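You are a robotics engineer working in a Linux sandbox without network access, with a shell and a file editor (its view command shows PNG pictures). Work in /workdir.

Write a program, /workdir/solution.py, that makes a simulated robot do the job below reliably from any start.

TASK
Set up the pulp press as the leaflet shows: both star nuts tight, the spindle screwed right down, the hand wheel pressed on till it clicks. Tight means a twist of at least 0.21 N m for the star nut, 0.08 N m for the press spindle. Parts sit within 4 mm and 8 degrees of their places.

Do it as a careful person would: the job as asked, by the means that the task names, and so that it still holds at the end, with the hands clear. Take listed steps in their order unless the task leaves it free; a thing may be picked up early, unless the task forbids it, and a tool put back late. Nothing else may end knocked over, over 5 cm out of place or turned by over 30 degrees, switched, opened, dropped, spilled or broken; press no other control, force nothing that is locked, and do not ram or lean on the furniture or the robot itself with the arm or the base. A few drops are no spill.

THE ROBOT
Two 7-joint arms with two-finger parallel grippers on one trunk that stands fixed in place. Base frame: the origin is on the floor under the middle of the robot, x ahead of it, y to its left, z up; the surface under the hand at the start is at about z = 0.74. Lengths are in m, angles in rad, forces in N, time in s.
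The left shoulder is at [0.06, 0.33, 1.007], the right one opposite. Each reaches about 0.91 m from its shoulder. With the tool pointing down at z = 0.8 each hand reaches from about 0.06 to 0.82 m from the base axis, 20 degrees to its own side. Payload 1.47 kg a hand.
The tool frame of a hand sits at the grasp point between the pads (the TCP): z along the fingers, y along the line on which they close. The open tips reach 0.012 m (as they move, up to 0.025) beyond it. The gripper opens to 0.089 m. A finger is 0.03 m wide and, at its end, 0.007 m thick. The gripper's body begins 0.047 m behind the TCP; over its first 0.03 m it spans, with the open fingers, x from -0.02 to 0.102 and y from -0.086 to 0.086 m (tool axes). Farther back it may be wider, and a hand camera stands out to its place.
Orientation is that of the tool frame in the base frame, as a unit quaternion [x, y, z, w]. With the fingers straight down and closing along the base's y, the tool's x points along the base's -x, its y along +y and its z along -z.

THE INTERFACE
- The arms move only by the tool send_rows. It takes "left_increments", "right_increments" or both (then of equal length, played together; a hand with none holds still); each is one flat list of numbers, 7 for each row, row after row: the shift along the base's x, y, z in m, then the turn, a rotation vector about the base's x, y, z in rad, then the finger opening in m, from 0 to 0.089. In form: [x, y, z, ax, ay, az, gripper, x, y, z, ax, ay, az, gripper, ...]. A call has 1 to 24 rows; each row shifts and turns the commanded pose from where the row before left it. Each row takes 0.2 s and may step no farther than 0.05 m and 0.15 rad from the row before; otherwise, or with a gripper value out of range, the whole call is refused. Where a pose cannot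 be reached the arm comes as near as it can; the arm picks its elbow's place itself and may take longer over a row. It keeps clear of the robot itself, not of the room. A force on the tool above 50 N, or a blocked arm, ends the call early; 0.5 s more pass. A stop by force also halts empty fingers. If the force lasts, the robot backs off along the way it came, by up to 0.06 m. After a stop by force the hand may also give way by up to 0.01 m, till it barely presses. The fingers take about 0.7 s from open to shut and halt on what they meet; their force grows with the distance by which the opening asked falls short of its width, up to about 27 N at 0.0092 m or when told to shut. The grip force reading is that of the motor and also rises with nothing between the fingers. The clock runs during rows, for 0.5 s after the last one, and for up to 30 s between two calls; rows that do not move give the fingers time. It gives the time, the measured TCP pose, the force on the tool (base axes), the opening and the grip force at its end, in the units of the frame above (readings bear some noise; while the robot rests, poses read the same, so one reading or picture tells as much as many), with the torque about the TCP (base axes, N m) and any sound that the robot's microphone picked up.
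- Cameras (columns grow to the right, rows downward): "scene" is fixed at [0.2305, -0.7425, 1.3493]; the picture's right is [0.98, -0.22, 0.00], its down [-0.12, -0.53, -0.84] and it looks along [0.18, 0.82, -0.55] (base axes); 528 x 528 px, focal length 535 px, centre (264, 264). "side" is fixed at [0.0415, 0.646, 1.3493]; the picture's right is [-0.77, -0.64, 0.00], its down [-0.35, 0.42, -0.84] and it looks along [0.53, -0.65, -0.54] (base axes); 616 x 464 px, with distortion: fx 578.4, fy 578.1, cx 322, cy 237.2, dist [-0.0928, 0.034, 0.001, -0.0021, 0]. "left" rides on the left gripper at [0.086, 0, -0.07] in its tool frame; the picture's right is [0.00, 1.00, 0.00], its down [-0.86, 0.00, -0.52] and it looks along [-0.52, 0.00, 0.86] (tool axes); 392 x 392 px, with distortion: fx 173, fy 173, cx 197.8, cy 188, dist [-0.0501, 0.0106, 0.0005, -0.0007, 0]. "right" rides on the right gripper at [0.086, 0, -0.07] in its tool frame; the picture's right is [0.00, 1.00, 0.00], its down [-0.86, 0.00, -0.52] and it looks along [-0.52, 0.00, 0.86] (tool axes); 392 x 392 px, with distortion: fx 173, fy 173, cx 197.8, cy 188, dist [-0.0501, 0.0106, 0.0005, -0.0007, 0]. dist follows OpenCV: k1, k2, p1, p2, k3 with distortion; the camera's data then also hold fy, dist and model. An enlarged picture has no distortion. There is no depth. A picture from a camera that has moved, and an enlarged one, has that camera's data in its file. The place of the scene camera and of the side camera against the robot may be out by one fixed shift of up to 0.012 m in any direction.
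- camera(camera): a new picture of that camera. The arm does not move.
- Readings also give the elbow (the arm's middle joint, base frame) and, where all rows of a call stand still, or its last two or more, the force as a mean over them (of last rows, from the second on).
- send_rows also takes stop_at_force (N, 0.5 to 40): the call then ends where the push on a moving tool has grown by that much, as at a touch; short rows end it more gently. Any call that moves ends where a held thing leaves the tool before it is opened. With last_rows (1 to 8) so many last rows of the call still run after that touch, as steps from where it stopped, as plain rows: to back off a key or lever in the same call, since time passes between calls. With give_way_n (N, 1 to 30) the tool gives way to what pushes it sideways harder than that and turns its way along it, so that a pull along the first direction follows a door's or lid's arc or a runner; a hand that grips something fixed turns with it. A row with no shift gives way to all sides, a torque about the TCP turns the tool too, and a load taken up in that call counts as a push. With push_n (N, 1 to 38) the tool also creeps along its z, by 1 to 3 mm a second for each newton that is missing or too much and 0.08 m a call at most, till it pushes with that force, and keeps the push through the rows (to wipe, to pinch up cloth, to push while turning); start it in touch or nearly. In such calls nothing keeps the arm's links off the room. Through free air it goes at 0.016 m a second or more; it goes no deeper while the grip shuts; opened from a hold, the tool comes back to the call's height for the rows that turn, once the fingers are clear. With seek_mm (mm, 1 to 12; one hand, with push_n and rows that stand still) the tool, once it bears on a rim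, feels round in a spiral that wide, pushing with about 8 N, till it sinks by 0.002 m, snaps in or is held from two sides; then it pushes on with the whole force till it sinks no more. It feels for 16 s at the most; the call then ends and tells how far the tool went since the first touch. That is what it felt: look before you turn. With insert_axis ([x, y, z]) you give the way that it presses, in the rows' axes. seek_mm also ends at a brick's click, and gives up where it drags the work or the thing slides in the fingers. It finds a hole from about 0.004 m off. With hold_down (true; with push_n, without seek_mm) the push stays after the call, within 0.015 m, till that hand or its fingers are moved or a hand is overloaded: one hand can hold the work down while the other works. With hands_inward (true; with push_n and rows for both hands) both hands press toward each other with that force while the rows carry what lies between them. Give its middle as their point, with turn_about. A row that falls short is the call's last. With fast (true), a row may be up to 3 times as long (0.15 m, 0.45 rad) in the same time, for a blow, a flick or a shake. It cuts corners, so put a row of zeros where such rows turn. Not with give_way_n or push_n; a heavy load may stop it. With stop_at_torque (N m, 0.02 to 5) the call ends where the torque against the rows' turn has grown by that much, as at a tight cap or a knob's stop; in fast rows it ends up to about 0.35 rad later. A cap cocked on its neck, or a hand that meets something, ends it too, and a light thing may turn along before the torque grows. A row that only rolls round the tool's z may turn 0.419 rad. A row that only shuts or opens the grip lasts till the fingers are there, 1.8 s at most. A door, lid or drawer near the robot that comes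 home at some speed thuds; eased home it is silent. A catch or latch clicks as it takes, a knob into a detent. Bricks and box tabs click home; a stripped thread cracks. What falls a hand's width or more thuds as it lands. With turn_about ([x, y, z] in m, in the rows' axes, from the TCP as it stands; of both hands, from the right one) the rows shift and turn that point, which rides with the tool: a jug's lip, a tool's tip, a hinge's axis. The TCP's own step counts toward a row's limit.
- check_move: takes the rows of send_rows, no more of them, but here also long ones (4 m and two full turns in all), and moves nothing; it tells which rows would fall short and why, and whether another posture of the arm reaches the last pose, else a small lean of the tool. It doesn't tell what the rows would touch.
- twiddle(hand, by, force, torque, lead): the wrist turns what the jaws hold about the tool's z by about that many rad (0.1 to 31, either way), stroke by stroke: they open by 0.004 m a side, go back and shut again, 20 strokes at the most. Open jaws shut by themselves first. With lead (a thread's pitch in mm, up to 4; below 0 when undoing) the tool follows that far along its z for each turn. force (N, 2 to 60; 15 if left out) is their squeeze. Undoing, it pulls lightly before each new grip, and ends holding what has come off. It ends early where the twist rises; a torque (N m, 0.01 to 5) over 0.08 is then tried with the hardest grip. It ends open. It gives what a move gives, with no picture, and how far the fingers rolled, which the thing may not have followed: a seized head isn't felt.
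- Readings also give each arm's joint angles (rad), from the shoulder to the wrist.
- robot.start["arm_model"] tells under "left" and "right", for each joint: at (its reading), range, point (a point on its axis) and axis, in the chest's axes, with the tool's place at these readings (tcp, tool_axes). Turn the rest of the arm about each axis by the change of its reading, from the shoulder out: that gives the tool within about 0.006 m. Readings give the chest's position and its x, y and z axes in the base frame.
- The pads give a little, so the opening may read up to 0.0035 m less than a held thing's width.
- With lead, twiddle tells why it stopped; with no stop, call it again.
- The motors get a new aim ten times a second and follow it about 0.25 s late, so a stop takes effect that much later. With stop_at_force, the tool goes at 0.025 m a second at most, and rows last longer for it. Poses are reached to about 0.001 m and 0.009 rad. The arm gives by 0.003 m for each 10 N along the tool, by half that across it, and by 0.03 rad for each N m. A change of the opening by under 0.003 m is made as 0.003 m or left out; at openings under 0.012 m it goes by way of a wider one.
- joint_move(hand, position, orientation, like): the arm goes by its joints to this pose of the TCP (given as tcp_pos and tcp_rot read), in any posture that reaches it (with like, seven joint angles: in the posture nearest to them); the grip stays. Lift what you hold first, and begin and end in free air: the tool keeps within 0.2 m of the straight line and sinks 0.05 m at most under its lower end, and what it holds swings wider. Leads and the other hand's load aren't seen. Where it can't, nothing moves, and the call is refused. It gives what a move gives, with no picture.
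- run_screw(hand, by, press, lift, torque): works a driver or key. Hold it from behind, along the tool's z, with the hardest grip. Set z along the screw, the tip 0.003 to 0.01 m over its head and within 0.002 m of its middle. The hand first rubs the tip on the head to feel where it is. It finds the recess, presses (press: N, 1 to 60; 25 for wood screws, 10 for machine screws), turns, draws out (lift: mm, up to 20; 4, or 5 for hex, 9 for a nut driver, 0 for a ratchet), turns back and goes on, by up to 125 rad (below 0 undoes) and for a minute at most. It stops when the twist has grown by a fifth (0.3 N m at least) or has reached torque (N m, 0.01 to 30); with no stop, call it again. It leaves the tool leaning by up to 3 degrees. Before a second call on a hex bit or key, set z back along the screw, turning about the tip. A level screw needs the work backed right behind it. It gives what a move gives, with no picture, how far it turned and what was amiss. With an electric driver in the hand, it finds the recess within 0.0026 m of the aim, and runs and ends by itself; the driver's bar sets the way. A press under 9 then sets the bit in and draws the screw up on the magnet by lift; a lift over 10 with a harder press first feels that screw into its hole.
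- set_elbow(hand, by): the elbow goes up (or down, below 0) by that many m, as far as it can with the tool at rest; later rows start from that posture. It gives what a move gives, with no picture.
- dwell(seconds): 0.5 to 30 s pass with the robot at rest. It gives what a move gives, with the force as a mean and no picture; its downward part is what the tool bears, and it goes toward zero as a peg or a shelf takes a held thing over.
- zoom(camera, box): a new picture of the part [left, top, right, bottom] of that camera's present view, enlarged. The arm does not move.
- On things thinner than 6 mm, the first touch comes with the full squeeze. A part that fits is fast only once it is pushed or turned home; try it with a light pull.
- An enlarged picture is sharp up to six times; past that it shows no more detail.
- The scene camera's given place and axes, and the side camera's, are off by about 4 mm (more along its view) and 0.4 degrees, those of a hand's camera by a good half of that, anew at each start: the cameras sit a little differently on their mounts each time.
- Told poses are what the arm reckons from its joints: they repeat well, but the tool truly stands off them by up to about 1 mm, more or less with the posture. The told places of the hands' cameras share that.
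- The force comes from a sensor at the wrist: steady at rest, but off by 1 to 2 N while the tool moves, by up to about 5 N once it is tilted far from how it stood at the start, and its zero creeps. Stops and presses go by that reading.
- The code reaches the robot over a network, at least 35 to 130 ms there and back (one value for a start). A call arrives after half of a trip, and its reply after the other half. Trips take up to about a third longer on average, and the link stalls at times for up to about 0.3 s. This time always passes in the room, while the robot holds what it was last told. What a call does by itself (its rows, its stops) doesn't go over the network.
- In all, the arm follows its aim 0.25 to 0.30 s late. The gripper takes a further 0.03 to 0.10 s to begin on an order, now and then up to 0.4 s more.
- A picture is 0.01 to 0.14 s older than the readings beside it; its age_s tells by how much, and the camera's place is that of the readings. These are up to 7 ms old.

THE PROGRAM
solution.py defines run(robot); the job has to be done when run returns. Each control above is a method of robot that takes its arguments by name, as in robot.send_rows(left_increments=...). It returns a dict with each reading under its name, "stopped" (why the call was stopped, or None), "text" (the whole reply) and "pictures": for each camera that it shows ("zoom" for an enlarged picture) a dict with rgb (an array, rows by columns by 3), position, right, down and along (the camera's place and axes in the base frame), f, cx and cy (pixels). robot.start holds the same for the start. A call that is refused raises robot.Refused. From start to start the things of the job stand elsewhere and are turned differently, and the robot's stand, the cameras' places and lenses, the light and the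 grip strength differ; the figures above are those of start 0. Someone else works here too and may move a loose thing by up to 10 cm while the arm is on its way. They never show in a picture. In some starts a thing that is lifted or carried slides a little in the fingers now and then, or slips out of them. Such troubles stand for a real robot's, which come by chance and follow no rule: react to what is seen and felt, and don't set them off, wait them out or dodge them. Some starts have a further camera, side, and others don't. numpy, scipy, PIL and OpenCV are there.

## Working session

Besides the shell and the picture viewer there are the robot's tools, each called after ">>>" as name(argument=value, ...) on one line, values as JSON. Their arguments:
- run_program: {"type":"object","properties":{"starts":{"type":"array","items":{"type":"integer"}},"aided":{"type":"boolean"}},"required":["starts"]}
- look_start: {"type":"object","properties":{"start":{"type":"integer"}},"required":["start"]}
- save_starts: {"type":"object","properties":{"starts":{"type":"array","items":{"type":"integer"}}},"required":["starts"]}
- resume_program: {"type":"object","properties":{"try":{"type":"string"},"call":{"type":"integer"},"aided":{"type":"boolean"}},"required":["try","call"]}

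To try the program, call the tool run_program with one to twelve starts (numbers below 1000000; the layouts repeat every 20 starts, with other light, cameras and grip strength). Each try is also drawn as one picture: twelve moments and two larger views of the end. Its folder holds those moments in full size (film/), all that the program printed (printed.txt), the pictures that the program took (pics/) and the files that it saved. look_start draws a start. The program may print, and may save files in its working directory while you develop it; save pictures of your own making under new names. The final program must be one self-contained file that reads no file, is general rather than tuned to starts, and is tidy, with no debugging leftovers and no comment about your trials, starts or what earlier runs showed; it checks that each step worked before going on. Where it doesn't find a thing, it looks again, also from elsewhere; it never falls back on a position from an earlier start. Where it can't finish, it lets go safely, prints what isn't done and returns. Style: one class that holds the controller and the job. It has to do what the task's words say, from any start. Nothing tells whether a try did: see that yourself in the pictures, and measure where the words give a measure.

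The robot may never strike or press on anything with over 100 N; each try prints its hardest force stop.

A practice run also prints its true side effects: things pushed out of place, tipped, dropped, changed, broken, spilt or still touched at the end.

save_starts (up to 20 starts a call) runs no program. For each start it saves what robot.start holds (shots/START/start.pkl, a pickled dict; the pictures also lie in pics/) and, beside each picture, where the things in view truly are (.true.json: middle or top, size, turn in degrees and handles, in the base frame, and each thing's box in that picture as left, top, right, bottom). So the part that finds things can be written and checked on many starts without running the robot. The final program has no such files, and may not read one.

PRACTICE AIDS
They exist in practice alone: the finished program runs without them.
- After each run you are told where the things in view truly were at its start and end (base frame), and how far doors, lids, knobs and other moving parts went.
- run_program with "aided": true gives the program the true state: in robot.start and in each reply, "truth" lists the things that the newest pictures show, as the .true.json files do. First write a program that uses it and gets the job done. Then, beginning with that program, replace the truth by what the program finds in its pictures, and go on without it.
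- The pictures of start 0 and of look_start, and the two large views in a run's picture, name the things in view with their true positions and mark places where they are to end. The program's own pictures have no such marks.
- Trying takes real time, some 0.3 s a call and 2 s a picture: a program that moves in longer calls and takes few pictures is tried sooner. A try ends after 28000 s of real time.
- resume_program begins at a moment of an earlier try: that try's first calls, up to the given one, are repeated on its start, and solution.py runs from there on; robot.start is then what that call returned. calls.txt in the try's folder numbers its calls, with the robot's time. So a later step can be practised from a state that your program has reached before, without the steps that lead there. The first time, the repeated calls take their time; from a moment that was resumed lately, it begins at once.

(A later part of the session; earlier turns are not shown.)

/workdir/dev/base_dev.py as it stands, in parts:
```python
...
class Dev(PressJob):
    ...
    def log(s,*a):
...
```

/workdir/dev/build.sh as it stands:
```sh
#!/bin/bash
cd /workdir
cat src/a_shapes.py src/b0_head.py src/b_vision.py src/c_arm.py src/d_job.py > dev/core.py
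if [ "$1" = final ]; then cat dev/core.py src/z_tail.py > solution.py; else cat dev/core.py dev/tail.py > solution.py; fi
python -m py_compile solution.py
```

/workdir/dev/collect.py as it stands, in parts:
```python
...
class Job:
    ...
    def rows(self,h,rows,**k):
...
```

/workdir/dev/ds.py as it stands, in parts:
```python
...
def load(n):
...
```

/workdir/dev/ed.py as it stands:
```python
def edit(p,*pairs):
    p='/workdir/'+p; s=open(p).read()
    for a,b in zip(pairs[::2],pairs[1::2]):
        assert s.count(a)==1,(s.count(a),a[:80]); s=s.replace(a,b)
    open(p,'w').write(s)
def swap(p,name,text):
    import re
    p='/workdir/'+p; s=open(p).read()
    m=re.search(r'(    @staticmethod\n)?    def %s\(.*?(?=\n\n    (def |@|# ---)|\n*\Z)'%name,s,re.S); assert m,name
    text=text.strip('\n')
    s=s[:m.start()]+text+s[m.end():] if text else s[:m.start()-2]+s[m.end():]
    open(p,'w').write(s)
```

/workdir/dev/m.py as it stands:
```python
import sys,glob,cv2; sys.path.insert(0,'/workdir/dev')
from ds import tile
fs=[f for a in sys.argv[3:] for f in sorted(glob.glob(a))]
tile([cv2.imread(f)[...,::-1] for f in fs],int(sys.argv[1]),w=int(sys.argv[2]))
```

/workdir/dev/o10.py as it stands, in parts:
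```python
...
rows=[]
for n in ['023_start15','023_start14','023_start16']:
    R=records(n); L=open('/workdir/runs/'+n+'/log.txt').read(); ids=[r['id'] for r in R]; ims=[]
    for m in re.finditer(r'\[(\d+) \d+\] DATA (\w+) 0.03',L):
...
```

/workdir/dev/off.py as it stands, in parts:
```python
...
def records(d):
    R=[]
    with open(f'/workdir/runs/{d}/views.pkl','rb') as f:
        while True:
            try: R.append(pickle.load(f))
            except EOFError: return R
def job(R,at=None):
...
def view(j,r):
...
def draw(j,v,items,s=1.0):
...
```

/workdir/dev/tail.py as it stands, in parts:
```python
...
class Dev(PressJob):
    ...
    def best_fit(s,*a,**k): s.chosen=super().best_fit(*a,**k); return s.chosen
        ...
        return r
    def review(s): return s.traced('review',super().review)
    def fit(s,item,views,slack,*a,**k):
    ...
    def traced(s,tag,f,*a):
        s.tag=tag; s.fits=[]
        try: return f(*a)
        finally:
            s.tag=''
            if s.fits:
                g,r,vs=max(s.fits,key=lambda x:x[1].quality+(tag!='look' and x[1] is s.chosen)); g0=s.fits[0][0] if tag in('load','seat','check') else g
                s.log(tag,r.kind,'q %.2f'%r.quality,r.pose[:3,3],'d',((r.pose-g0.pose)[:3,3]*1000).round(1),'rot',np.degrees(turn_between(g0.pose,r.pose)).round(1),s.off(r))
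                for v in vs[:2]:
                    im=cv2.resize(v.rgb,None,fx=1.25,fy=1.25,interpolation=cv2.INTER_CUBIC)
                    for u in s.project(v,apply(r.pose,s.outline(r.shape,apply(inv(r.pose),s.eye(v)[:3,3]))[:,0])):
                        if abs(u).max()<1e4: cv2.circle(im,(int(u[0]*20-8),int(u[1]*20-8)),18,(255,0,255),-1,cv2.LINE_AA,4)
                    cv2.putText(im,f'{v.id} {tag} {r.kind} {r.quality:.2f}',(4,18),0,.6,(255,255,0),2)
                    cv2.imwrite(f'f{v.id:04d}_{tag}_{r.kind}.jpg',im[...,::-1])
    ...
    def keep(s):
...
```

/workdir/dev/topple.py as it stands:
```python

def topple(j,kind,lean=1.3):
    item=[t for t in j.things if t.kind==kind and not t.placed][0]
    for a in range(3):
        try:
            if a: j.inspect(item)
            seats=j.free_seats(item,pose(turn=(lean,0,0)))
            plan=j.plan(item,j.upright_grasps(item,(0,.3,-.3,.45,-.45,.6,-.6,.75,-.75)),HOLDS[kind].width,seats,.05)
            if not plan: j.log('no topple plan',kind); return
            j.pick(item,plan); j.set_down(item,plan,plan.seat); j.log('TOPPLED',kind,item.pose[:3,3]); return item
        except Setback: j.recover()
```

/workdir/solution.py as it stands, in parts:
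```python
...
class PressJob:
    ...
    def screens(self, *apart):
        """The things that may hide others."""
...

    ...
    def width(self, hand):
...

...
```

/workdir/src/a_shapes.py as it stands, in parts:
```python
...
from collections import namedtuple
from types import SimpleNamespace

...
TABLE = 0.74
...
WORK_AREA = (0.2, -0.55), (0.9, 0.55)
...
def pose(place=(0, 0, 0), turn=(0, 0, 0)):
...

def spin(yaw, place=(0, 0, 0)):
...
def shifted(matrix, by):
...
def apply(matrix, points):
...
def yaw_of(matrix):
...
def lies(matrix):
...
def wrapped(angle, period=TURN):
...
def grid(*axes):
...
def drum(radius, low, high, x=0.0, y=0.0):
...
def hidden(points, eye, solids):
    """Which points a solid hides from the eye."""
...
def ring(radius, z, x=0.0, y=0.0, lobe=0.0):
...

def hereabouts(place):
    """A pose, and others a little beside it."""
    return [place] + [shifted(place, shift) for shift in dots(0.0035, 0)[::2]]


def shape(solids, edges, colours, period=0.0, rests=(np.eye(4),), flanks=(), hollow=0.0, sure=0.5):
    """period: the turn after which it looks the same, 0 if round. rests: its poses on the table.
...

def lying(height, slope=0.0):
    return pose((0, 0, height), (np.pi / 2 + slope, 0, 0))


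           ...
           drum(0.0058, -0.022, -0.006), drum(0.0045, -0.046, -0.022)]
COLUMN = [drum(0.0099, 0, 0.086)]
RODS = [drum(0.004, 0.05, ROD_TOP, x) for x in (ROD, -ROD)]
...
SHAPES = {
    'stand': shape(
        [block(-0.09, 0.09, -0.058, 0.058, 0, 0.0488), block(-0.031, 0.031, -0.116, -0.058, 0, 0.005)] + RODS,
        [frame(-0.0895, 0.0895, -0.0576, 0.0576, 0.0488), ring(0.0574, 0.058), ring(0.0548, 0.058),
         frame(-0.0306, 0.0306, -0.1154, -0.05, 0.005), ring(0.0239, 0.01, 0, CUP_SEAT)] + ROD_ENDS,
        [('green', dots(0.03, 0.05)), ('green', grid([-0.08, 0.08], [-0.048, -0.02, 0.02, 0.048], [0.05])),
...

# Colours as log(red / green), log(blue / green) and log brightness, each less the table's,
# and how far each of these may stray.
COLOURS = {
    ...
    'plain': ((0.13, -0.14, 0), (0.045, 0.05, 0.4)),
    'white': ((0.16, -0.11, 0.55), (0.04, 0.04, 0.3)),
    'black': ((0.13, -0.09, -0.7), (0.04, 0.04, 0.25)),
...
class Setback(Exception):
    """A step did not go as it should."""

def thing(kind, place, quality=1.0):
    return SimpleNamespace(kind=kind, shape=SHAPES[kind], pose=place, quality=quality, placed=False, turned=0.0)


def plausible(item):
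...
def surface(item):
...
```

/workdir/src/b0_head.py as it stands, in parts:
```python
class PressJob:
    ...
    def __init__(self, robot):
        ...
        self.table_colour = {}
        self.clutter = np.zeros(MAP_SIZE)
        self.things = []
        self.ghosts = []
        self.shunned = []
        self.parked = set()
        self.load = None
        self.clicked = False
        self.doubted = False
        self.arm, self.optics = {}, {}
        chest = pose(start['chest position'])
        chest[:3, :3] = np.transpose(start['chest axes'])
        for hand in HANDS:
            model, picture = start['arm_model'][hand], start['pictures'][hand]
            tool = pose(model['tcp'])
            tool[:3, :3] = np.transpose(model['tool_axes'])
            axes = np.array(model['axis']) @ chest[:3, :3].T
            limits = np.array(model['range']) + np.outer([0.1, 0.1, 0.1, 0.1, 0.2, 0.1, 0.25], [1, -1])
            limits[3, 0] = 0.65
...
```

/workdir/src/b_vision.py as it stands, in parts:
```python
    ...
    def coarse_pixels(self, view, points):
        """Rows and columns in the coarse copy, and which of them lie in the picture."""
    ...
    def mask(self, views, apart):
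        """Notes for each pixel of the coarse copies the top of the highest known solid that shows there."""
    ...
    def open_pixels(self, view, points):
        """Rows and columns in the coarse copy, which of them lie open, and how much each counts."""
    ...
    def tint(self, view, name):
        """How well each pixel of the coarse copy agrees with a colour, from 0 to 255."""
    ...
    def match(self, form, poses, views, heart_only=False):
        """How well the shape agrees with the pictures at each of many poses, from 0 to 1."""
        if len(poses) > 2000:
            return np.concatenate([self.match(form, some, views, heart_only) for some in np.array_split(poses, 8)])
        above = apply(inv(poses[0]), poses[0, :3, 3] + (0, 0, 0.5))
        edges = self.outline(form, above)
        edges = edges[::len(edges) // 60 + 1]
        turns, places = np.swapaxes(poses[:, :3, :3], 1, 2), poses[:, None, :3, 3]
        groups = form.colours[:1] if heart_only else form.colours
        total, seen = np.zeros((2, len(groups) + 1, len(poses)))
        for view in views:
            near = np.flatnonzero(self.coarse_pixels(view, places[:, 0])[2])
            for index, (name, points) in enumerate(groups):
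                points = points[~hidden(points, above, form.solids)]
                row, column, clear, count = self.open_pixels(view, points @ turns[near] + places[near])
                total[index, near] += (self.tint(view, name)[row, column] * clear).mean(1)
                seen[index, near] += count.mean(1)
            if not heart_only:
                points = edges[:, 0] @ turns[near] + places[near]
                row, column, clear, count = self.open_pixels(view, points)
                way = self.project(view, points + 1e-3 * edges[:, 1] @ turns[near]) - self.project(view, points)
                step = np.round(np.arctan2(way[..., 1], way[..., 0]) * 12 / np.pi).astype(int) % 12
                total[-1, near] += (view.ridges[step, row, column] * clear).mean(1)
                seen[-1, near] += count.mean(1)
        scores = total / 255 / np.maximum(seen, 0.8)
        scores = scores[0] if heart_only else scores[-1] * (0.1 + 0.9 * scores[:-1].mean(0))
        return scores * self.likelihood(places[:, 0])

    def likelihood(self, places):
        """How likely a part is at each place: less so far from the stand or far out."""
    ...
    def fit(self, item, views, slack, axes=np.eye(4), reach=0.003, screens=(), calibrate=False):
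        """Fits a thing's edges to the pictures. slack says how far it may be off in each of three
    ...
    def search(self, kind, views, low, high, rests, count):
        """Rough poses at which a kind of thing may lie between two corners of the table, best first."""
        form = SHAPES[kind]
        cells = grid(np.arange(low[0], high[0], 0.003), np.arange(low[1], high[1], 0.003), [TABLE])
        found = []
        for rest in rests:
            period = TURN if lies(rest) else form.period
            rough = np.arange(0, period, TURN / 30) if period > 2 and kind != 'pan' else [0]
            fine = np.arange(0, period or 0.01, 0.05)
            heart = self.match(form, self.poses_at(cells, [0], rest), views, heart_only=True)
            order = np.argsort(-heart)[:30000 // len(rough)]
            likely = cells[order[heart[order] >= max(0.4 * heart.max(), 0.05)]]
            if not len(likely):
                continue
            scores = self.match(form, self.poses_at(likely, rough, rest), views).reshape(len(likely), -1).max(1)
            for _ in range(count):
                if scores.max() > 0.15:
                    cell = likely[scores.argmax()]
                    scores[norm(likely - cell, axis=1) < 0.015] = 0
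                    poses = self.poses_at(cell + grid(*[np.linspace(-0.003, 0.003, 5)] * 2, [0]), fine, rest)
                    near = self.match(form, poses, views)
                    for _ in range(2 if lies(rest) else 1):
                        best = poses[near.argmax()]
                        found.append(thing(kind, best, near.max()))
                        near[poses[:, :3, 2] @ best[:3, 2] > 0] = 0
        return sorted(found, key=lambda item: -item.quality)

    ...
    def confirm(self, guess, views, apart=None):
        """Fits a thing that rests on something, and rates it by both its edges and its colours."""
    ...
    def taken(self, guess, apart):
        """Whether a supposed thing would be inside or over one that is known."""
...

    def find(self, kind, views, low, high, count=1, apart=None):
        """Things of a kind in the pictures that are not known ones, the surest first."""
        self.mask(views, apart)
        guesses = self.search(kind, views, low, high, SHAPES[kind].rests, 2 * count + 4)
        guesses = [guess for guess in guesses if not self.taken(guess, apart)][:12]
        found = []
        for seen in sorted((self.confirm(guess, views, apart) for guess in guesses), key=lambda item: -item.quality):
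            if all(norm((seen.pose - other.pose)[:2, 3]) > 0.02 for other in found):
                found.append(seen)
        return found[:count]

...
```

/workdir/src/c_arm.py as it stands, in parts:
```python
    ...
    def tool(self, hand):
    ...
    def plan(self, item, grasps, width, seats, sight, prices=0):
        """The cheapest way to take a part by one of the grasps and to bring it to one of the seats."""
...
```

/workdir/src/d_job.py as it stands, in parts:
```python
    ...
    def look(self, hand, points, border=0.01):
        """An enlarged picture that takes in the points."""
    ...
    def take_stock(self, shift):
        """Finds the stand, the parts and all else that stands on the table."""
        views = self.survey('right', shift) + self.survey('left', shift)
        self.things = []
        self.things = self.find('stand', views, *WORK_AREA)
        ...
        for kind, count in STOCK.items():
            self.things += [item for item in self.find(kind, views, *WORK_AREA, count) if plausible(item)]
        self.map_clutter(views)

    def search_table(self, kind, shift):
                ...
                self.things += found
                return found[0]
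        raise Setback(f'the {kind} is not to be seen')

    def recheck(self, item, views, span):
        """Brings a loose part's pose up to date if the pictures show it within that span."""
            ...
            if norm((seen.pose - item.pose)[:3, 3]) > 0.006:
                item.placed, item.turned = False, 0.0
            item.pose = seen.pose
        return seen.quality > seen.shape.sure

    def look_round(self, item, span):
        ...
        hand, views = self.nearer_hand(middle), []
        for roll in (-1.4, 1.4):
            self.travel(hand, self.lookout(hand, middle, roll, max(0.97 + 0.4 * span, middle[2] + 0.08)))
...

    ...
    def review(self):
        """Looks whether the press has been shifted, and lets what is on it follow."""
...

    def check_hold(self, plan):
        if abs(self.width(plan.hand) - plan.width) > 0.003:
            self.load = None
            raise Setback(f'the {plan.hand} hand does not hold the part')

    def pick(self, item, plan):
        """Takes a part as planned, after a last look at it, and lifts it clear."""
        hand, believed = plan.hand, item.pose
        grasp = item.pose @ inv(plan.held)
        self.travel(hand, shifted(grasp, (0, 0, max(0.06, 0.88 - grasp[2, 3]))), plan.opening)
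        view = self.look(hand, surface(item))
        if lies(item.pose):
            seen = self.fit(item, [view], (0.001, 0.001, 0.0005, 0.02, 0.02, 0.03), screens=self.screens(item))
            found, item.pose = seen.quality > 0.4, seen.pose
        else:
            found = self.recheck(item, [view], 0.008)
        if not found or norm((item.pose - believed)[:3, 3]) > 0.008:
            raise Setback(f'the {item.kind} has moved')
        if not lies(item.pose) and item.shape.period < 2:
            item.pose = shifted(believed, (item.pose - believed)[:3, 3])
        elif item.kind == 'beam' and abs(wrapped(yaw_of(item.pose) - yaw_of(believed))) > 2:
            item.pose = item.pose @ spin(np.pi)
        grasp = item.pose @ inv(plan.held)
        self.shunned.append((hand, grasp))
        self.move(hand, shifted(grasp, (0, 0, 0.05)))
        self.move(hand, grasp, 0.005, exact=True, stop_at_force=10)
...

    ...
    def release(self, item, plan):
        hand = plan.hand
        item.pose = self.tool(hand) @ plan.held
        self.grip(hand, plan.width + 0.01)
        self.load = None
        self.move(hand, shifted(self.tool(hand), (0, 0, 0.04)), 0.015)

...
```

View /workdir/dev/a.png

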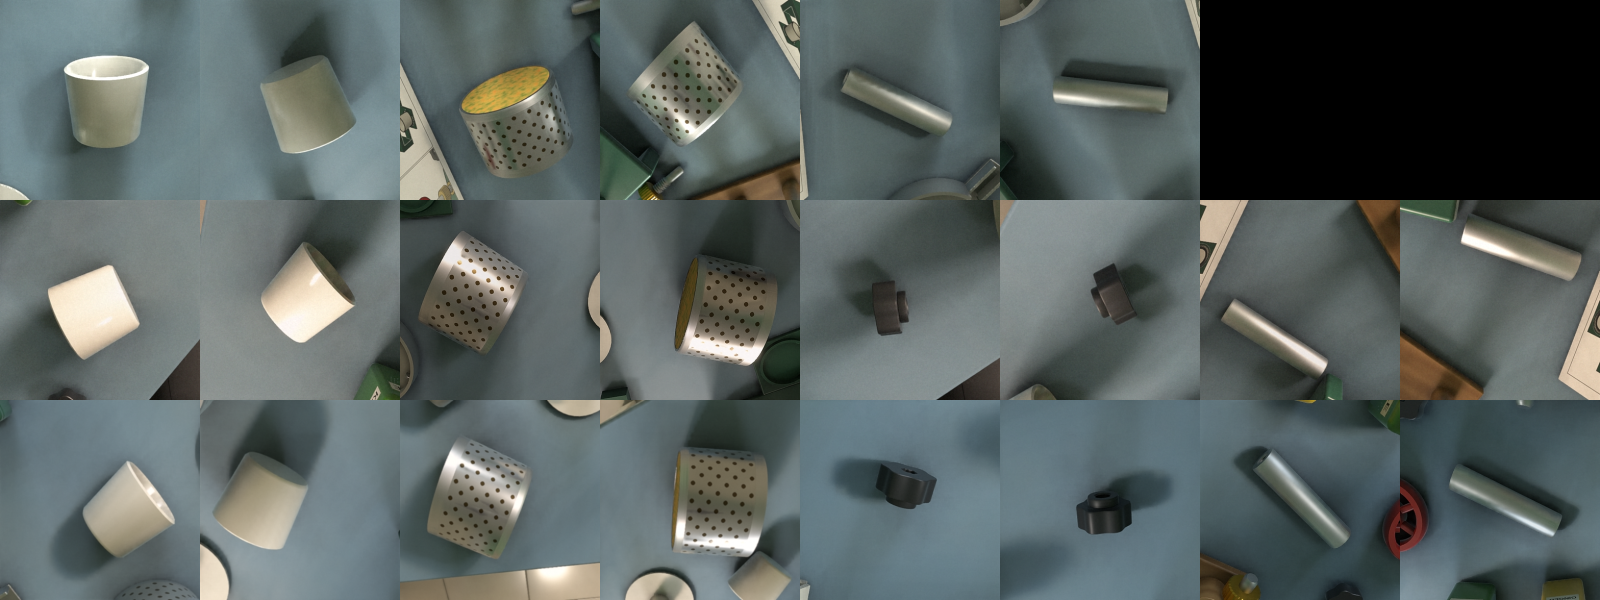

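```bash
cd /workdir/dev; export OMP_NUM_THREADS=1; cat > e3.py <<'E'
from ed import *
edit('src/a_shapes.py',
'''
# Colours as log''','''
# The parts that may topple when they fall, as they look from the side.
TOPPLED = {
    'cup': shape(
        SHAPES['cup'].solids, [ring(0.0238, 0.0402), ring(0.0208, 0.04), ring(0.0192, 0)],
        [('cream', coat(0.0225, 0.024, 0.034)), ('cream', coat(0.0205, 0.006, 0.016))], rests=[lying(0.0196, -0.095)],
        flanks=[drum(0.0198 + 0.1 * low, low, low + 0.006) for low in (0.002, 0.011, 0.02, 0.029)]),
    'basket': shape(
        SHAPES['basket'].solids, [ring(0.0401, 0.06), ring(0.0369, 0.06), ring(0.04, 0), ring(0.0375, 0)],
        [('steel', coat(0.04, 0.004, 0.03, 0.056)), ('pulp', grid([-0.01, 0.01], [-0.03, -0.02], [-0.001]))],
        rests=[lying(0.04)], flanks=SHAPES['basket'].solids, sure=0.42),
    'column': shape(
        COLUMN, [ring(0.0096, 0), ring(0.0096, 0.086)], [('steel', coat(0.01, 0.006, 0.025, 0.043, 0.061, 0.08))],
        rests=[lying(0.0097)], flanks=COLUMN),
    'nut': shape(
        NUT, [ring(0.0148, 0.018, lobe=0.0011), ring(0.0148, 0.006, lobe=0.0011), ring(0.0085, 0)],
        [('black', coat(0.015, 0.009, 0.015)), ('black', coat(0.009, 0.002))], rests=[lying(0.0145)], flanks=NUT),
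}

# Colours as log''',
"COLUMN = [","NUT = [drum(0.0147, 0.006, 0.018), drum(0.0085, 0, 0.006)]\nCOLUMN = [",
'''def hereabouts(''','''def coat(radius, *heights):
    """Points on the side of a drum that is up when it lies."""
    return [(radius * np.sin(angle), radius * np.cos(angle), z) for angle, z in grid([-0.4, 0, 0.4], heights)]


def hereabouts(''',
"    'white': ((","    'steel': ((0.11, -0.12, 0.1), (0.055, 0.055, 0.7)),\n    'cream': ((0.15, -0.14, 0.25), (0.05, 0.06, 0.5)),\n    'white': ((",
'''def thing(kind, place, quality=1.0):
    return SimpleNamespace(kind=kind, shape=SHAPES[kind],''','''def looks(kind, place):
    return TOPPLED[kind] if kind in TOPPLED and lies(place) else SHAPES[kind]


def thing(kind, place, quality=1.0):
    return SimpleNamespace(kind=kind, shape=looks(kind, place),''')
edit('src/b_vision.py',"        form = SHAPES[kind]\n        cells","        cells",
"        for rest in rests:\n","        for rest in rests:\n            form = looks(kind, rest)\n",
"count=1, apart=None):","count=1, apart=None, toppled=True):",
"        guesses = self.search(kind, views, low, high, SHAPES[kind].rests, 2 * count + 4)\n",
"        rests = [*SHAPES[kind].rests, *(TOPPLED[kind].rests if toppled and kind in TOPPLED else [])]\n        guesses = self.search(kind, views, low, high, rests, 2 * count + 4)\n")
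edit('src/d_job.py',"self.things += [item for item in self.find(kind, views, *WORK_AREA, count) if plausible(item)]","self.things += filter(plausible, self.find(kind, views, *WORK_AREA, count, toppled=False))",
"                item.placed, item.turned = False, 0.0\n            item.pose = seen.pose","                item.placed, item.turned = False, 0.0\n            item.pose, item.shape = seen.pose, seen.shape",
"        item.pose = self.tool(hand) @ plan.held\n","        item.pose = self.tool(hand) @ plan.held\n        item.shape = looks(item.kind, item.pose)\n")
E
python e3.py; ./build.sh; cat > o11.py <<'E'
from off import *
import re,time
C={'cup':.02,'basket':.03,'column':.043,'nut':.009}; rows=[]; cols={}
for n in ['023_start13','023_start14','023_start15','023_start16']:
    R=records(n); L=open('/workdir/runs/'+n+'/log.txt').read(); ids=[r['id'] for r in R]; ims=[]
    for m in re.finditer(r'\[(\d+) \d+\] DATA (\w+) (\S+)',L):
        i=ids.index(int(m[1])); k=m[2]; span=float(m[3]); j=job(R,R[i]['id']); V=[view(j,r) for r in R[i-1:i+1]]
        it=[t for t in j.things if t.kind==k and lies(t.pose)][0]; mid=it.pose[:2,3]; t0=time.time()
        j.mask(V,it); G=[g for g in j.search(k,V,mid-span-.03,mid+span+.03,TOPPLED[k].rests+list(SHAPES[k].rests),6) if not j.taken(g,it)][:12]
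        S=sorted((j.confirm(g,V,it) for g in G),key=lambda x:-x.quality)
        if not S: print(n,k,span,'none'); continue
        b=S[0]; c=apply(b.pose,(0,0,C[k])); near=lambda x:norm(apply(x.pose,(0,0,C[k]))-c)<.012
        T=min([t['centre'] for t in R[i]['truth'] if k in t['name']],key=lambda t:norm(c-t))
        print(n[-2:],k,span,'q %.2f fit %.2f flip %.2f else %.2f dir %.1f'%(b.quality,j.fit(b,V,(.001,)*3+(.01,)*3).quality,max([x.quality for x in S if near(x) and x.pose[:3,2]@b.pose[:3,2]<.5]+[0]),max([x.quality for x in S if not near(x)]+[0]),b.pose[:3,2]@it.pose[:3,2]),((c-T)*1e3).round(),'%.0fs'%(time.time()-t0))
        if span<.1:
            ims+=[cv2.resize(draw(j,v,[b]),(260,260),interpolation=cv2.INTER_AREA) for v in V]
            for v in V:
                r,cc,cl,_=j.open_pixels(v,apply(b.pose,b.shape.colours[0][1])); cols.setdefault(k,[]).append(v.colour[r,cc][cl]-j.table_colour[v.hand])
    if n[-1] in '46': rows+=[np.hstack(ims[:4]),np.hstack((ims[4:]+[ims[0]*0]*4)[:4])]
for k,c in cols.items(): c=np.concatenate(c); print(k,np.percentile(c,[10,50,90],axis=0).T.round(2).tolist())
cv2.imwrite('a.png',np.vstack([np.hstack(rows[:2]),np.hstack(rows[2:])])[...,::-1])
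E
python o11.py
```

```text
13 cup 0.03 q 0.66 fit 0.66 flip 0.51 else 0.27 dir 1.0 [-0. -1.  1.] 1s
13 cup 0.13 q 0.68 fit 0.69 flip 0.53 else 0.58 dir 1.0 [-1. -1.  1.] 1s
13 basket 0.03 q 0.55 fit 0.74 flip 0.32 else nan dir 1.0 [0. 2. 1.] 2s
13 basket 0.13 q 0.53 fit 0.86 flip 0.32 else nan dir -1.0 [-0.  1.  1.] 2s
13 nut 0.03 q 0.48 fit 0.44 flip 0.37 else 0.00 dir 0.3 [ 2.  5. -7.] 0s
13 nut 0.13 q 0.51 fit 0.51 flip 0.42 else 0.36 dir 0.3 [ 3.  4. -7.] 1s
14 cup 0.03 q 0.35 fit 0.31 flip 0.29 else 0.24 dir -1.0 [-3. -1. -3.] 1s
14 cup 0.13 q 0.37 fit 0.38 flip 0.28 else 0.36 dir -0.1 [2. 3. 2.] 2s
14 basket 0.03 q 0.26 fit 0.39 flip 0.28 else 0.31 dir 0.0 [ 5. -4. -6.] 1s
14 basket 0.13 q 0.54 fit 0.89 flip 0.32 else 0.27 dir 1.0 [ 1. -1.  1.] 1s
14 nut 0.03 q 0.42 fit 0.47 flip 0.39 else 0.27 dir -1.0 [ 3.  1. -2.] 1s
14 nut 0.13 q 0.49 fit 0.58 flip 0.41 else 0.48 dir -0.9 [ 3.  2. -1.] 1s
14 column 0.03 q 0.87 fit 0.99 flip 0.00 else 0.61 dir 1.0 [0. 2. 1.] 1s
14 column 0.13 q 0.57 fit 0.60 flip 0.00 else 0.52 dir 1.0 [20.  2.  1.] 1s
15 cup 0.03 q 0.71 fit 0.70 flip 0.53 else 0.34 dir 1.0 [-0.  0.  2.] 1s
15 cup 0.13 q 0.72 fit 0.74 flip 0.54 else 0.51 dir 1.0 [0. 0. 2.] 1s
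15 basket 0.03 q 0.30 fit 0.33 flip nan else 0.24 dir -0.1 [ 3.  3. -2.] 2s
15 basket 0.13 q 0.54 fit 0.83 flip 0.00 else 0.38 dir -1.0 [1. 1. 2.] 1s
15 column 0.03 q 0.82 fit 0.89 flip 0.57 else 0.39 dir 1.0 [ 1. -0.  1.] 1s
15 column 0.13 q 0.55 fit 0.61 flip 0.00 else 0.50 dir -0.4 [84.  1.  1.] 1s
16 cup 0.03 q 0.71 fit 0.71 flip 0.42 else 0.29 dir 1.0 [2. 0. 1.] 1s
16 cup 0.13 q 0.66 fit 0.67 flip 0.49 else 0.24 dir 1.0 [2. 0. 2.] 1s
16 basket 0.03 q 0.48 fit 0.72 flip 0.43 else 0.31 dir 1.0 [2. 1. 1.] 2s
16 basket 0.13 q 0.50 fit 0.90 flip 0.23 else 0.22 dir 1.0 [2. 1. 2.] 2s
16 nut 0.03 q 0.64 fit 0.68 flip 0.35 else 0.00 dir 1.0 [ 0.  2. -0.] 0s
16 nut 0.13 q 0.68 fit 0.80 flip 0.41 else 0.32 dir 1.0 [0. 2. 1.] 0s
16 column 0.03 q 0.83 fit 0.92 flip 0.34 else 0.50 dir 1.0 [0. 1. 1.] 1s
16 column 0.13 q 0.81 fit 0.91 flip 0.00 else 0.48 dir 1.0 [0. 1. 2.] 1s
cup [[0.12, 0.17, 0.19], [-0.18, -0.15, -0.04], [0.34, 0.54, 0.93]]
basket [[0.11, 0.15, 0.2], [-0.21, -0.13, -0.06], [-0.12, 0.14, 0.87]]
nut [[0.05, 0.14, 0.16], [-0.11, -0.08, -0.03], [-0.77, -0.58, -0.33]]
column [[0.09, 0.13, 0.16], [-0.17, -0.13, -0.07], [-0.0, 0.21, 0.7]]/workdir/dev/core.py:511: RuntimeWarning: Mean of empty slice.
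  total[index, near] += (self.tint(view, name)[row, column] * clear).mean(1)
numpy/_core/_methods.py:136: RuntimeWarning: invalid value encountered in divide
  ret = um.true_divide(
/workdir/dev/core.py:512: RuntimeWarning: Mean of empty slice.
  seen[index, near] += count.mean(1)
```

View /workdir/dev/a.png

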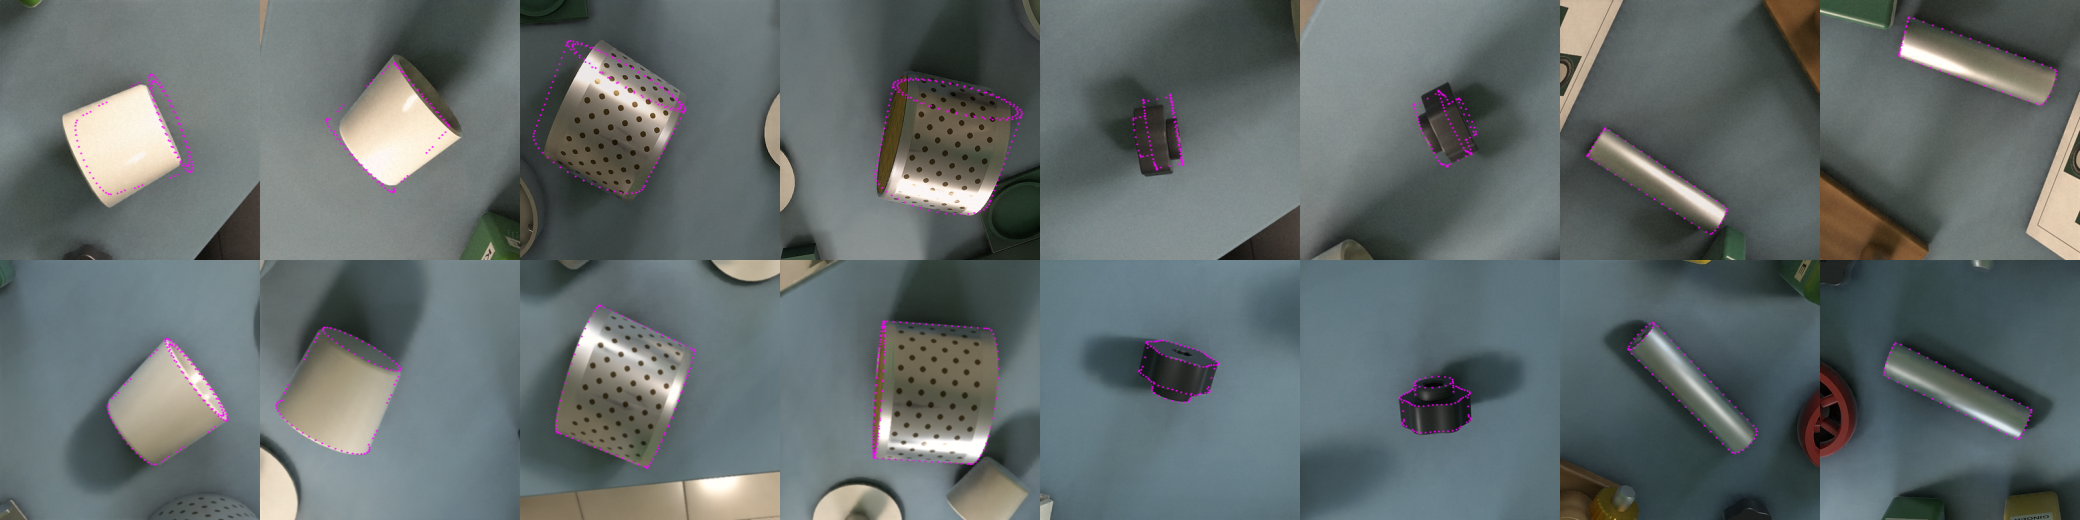

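```bash
cd /workdir/dev; export OMP_NUM_THREADS=1; cat > e4.py <<'E'
from ed import *
edit('src/a_shapes.py',
'''def lying(height, slope=0.0):
    return pose((0, 0, height), (np.pi / 2 + slope, 0, 0))''','''def lying(height, slope=0.0, middle=0.0):
    return pose((0, 0, height), (np.pi / 2 + slope, 0, 0)) @ pose((0, 0, -middle))''',
"[('cream', coat(0.0225, 0.024, 0.034)), ('cream', coat(0.0205, 0.006, 0.016))], rests=[lying(0.0196, -0.095)],","[('cream', coat(0.0225, 0.012, 0.02, 0.028))], rests=[lying(0.0215, -0.095, 0.02)],",
"coat(0.04, 0.004, 0.03, 0.056)), ('pulp', grid([-0.01, 0.01], [-0.03, -0.02], [-0.001]))],","coat(0.04, 0.012, 0.03, 0.048)), ('pulp', grid([-0.01, 0.01], [-0.03, -0.02], [-0.0005]))],",
"rests=[lying(0.04)]","rests=[lying(0.04, 0, 0.03)]",
"[('steel', coat(0.01, 0.006, 0.025, 0.043, 0.061, 0.08))],\n        rests=[lying(0.0097)]","\n        [('steel', coat(0.01, 0.04, 0.046)), ('steel', coat(0.01, 0.005, 0.02, 0.066, 0.081))],\n        rests=[lying(0.0097, 0, 0.043)]",
"0.086)], \n","0.086)],\n",
"rests=[lying(0.0145)]","rests=[lying(0.0148, 0, 0.012)]",
"((0.11, -0.12, 0.1), (0.055, 0.055, 0.7))","((0.14, -0.13, 0.3), (0.055, 0.06, 0.6))",
"((0.15, -0.14, 0.25), (0.05, 0.06, 0.5))","((0.15, -0.11, 0.6), (0.06, 0.08, 0.45))")
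edit('src/b_vision.py',"                points = points[~hidden(points, above, form.solids)]\n","                covered = hidden(points, above, form.solids)\n                points = points if covered.all() else points[~covered]\n",
"near = np.flatnonzero(self.coarse_pixels(view, places[:, 0])[2])","near = np.flatnonzero(self.coarse_pixels(view, hearts)[2])",
"        total, seen = np.zeros","        hearts = form.colours[0][1].mean(0) @ turns + places[:, 0]\n        total, seen = np.zeros",
"return scores * self.likelihood(places[:, 0])","return scores * self.likelihood(hearts)")
E
python e4.py; ./build.sh; python - <<'E'
s=open('/workdir/dev/o11.py').read()
s=s.replace("        if span<.1:","""        if k=='basket':
            p=b.pose if b.pose[:3,2]@it.pose[:3,2]>0 else b.pose@pose((0,0,.06),(0,np.pi,0))
            print('   foot/top',[[int(j.tint(v,'pulp')[j.coarse_pixels(v,apply(p,grid([-.01,0,.01],[-.03,-.02,-.01],[z])))[:2]].mean()) for z in (0,.06)] for v in V])
        if span<.1:""").replace("in '46'","in '34'").replace("for k,c in cols","#")
open('/workdir/dev/o11.py','w').write(s)
E
python o11.py
```

```text
13 cup 0.03 q 0.67 fit 0.66 flip 0.49 else 0.28 dir 1.0 [-1. -1.  1.] 1s
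13 cup 0.13 q 0.66 fit 0.65 flip 0.58 else 0.54 dir 1.0 [-1. -1.  1.] 1s
13 basket 0.03 q 0.56 fit 0.74 flip 0.52 else 0.33 dir 1.0 [0. 2. 1.] 2s
   foot/top [[204, 1], [1, 0]]
13 basket 0.13 q 0.58 fit 0.84 flip 0.54 else 0.33 dir 1.0 [-0.  1.  1.] 2s
   foot/top [[122, 1], [0, 0]]
13 nut 0.03 q 0.66 fit 0.73 flip 0.48 else 0.00 dir 1.0 [0. 1. 0.] 0s
13 nut 0.13 q 0.60 fit 0.71 flip 0.51 else 0.43 dir 1.0 [0. 1. 1.] 1s
14 cup 0.03 q 0.71 fit 0.72 flip 0.45 else 0.26 dir 1.0 [-0.  1.  1.] 1s
14 cup 0.13 q 0.69 fit 0.70 flip 0.52 else 0.36 dir 1.0 [0. 1. 2.] 2s
14 basket 0.03 q 0.55 fit 0.84 flip 0.53 else 0.26 dir 1.0 [ 0. -1.  1.] 1s
   foot/top [[0, 0], [127, 3]]
14 basket 0.13 q 0.56 fit 0.88 flip 0.52 else 0.36 dir 1.0 [ 0. -1.  1.] 1s
   foot/top [[0, 0], [68, 1]]
14 nut 0.03 q 0.57 fit 0.67 flip 0.39 else 0.30 dir 1.0 [1. 1. 1.] 1s
14 nut 0.13 q 0.55 fit 0.75 flip 0.43 else 0.46 dir 1.0 [1. 1. 1.] 1s
14 column 0.03 q 0.88 fit 0.99 flip 0.87 else 0.62 dir 1.0 [0. 2. 1.] 1s
14 column 0.13 q 0.87 fit 0.98 flip 0.87 else 0.60 dir -1.0 [0. 2. 1.] 1s
15 cup 0.03 q 0.69 fit 0.70 flip 0.46 else 0.37 dir 1.0 [-0.  0.  2.] 1s
15 cup 0.13 q 0.69 fit 0.74 flip 0.65 else 0.45 dir 1.0 [0. 0. 2.] 1s
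15 basket 0.03 q 0.59 fit 0.71 flip 0.50 else 0.29 dir 1.0 [1. 1. 1.] 1s
   foot/top [[123, 1], [8, 0]]
15 basket 0.13 q 0.63 fit 0.86 flip 0.53 else 0.38 dir 1.0 [1. 1. 2.] 2s
   foot/top [[106, 0], [1, 0]]
15 column 0.03 q 0.83 fit 0.89 flip 0.79 else 0.44 dir 1.0 [ 1. -0.  1.] 1s
15 column 0.13 q 0.82 fit 0.82 flip 0.76 else 0.56 dir 1.0 [1. 0. 2.] 1s
16 cup 0.03 q 0.71 fit 0.74 flip 0.41 else 0.36 dir 1.0 [2. 0. 1.] 1s
16 cup 0.13 q 0.69 fit 0.73 flip 0.53 else 0.38 dir 1.0 [ 2. -0.  1.] 1s
16 basket 0.03 q 0.52 fit 0.58 flip 0.46 else 0.31 dir 1.0 [4. 0. 1.] 2s
   foot/top [[0, 0], [37, 4]]
16 basket 0.13 q 0.55 fit 0.90 flip 0.50 else 0.28 dir 1.0 [2. 1. 2.] 2s
   foot/top [[0, 0], [3, 1]]
16 nut 0.03 q 0.63 fit 0.67 flip 0.46 else 0.00 dir 1.0 [0. 2. 0.] 0s
16 nut 0.13 q 0.67 fit 0.80 flip 0.43 else 0.33 dir 1.0 [0. 2. 1.] 1s
16 column 0.03 q 0.84 fit 0.92 flip 0.82 else 0.52 dir 1.0 [0. 1. 1.] 1s
16 column 0.13 q 0.83 fit 0.90 flip 0.80 else 0.53 dir 1.0 [0. 1. 2.] 1s
```

```bash
cd /workdir; python dev/m.py 3 330 "runs/023_start15/f016*nut.jpg" "runs/023_start15/f017*nut.jpg"
```

```text
(no output)
```

View /workdir/dev/a.png

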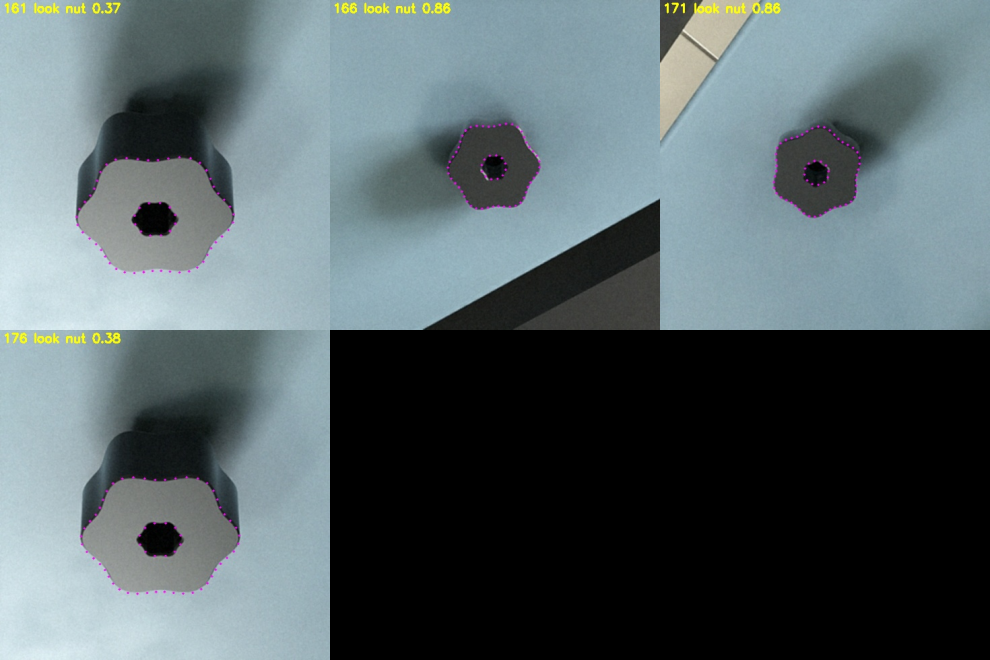

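```bash
cd /workdir/dev; export OMP_NUM_THREADS=1; cat > e5.py <<'E'
from ed import *
edit('src/a_shapes.py',"rests=[lying(0.0097, 0, 0.043)], flanks=COLUMN)","rests=[lying(0.0097, 0, 0.043)], flanks=COLUMN, sure=0.62)",
"(0.002, 0.011, 0.02, 0.029)]),","(0.002, 0.011, 0.02, 0.029)], sure=0.56),","flanks=SHAPES['basket'].solids, sure=0.42)","flanks=SHAPES['basket'].solids, sure=0.45)")
edit('src/b0_head.py',"        self.doubted = False\n","        self.doubted = False\n        self.sides = cycle([(-1.4, 1.4), (-0.6, 2.2), (-2.2, 0.6)])\n")
edit('src/a_shapes.py',"from types","from itertools import cycle\nfrom types")
edit('src/d_job.py',"for roll in (-1.4, 1.4):","for roll in next(self.sides):",
"                return found[0]\n        raise","                return found[0]\n        self.ghosts = []\n        raise",
'''        hand, believed = plan.hand, item.pose
        grasp = item.pose @ inv(plan.held)
''','''        hand, grasp = plan.hand, item.pose @ inv(plan.held)
        self.shunned.append((hand, grasp))
''',
'''        view = self.look(hand, surface(item))
        if lies(item.pose):
            seen = self.fit(item, [view], (0.001, 0.001, 0.0005, 0.02, 0.02, 0.03), screens=self.screens(item))
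            found, item.pose = seen.quality > 0.4, seen.pose
        else:
            found = self.recheck(item, [view], 0.008)
        if not found or norm((item.pose - believed)[:3, 3]) > 0.008:
            raise Setback(f'the {item.kind} has moved')
        if not lies(item.pose) and item.shape.period < 2:
            item.pose = shifted(believed, (item.pose - believed)[:3, 3])
        elif item.kind == 'beam' and abs(wrapped(yaw_of(item.pose) - yaw_of(believed))) > 2:
            item.pose = item.pose @ spin(np.pi)
        grasp = item.pose @ inv(plan.held)
        self.shunned.append((hand, grasp))
''','''        self.last_look(hand, item)
        grasp = item.pose @ inv(plan.held)
''',
'''    def pick(self, item, plan):''','''    def last_look(self, hand, item):
        """Makes sure that a part is still there, and corrects its place."""
        slack = (0.001, 0.001, 0.0005, 0.02, 0.02, 0.03) if lies(item.pose) else (0.003, 0.003, 0, 0, 0, 0.1)
        guesses = [item.pose] if lies(item.pose) else hereabouts(item.pose)
        if item.kind == 'nut':
            guesses += [item.pose @ spin(turn) for turn in (-0.3, 0.3)]
        seen = self.best_fit(item.kind, guesses, [self.look(hand, surface(item))], slack, screens=self.screens(item))
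        shift = (seen.pose - item.pose)[:3, 3]
        if seen.quality < 0.45 or norm(shift) > 0.008:
            raise Setback(f'the {item.kind} has moved')
        item.pose = seen.pose if lies(item.pose) or item.shape.period > 2 else shifted(item.pose, shift)

    def pick(self, item, plan):''')
swap('src/d_job.py','check_hold','''
    def check_hold(self, plan):
        """Makes sure that the part is in the fingers. One that was lost on the way is sought below them."""
        if abs(self.width(plan.hand) - plan.width) > 0.003:
            if self.load:
                carried = (self.tool(plan.hand) @ plan.held - self.load.home)[:3, 3] * (1, 1, 0)
                self.load.item.pose = shifted(self.load.home, carried * (norm(carried) > 0.03))
            self.load = None
            raise Setback(f'the {plan.hand} hand does not hold the part')
''')
edit('dev/tail.py',"    def review(s)","    def last_look(s,*a): return s.traced('last',super().last_look,*a)\n    def review(s)","in('load','seat','check')","in('load','seat','check','last')")
E
python e5.py; ./build.sh; cat >> topple.py <<'E'

_place=Dev.place
def place(s,step):
    if not s.skip and step.kind in TOPPLED and step.seat[0]>=0:
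        it=[t for t in s.things if t.kind==step.kind and not t.placed][0]; home=it.pose
        s.keep()
        if topple(s,step.kind): it.pose=spin(0,(*it.pose[:2,3]+(.03,-.03),TABLE)); it.shape=SHAPES[it.kind]
    return _place(s,step)
Dev.place=place
E
cat topple.py >> ../solution.py; python -m py_compile ../solution.py
```

```text
(no output)
```

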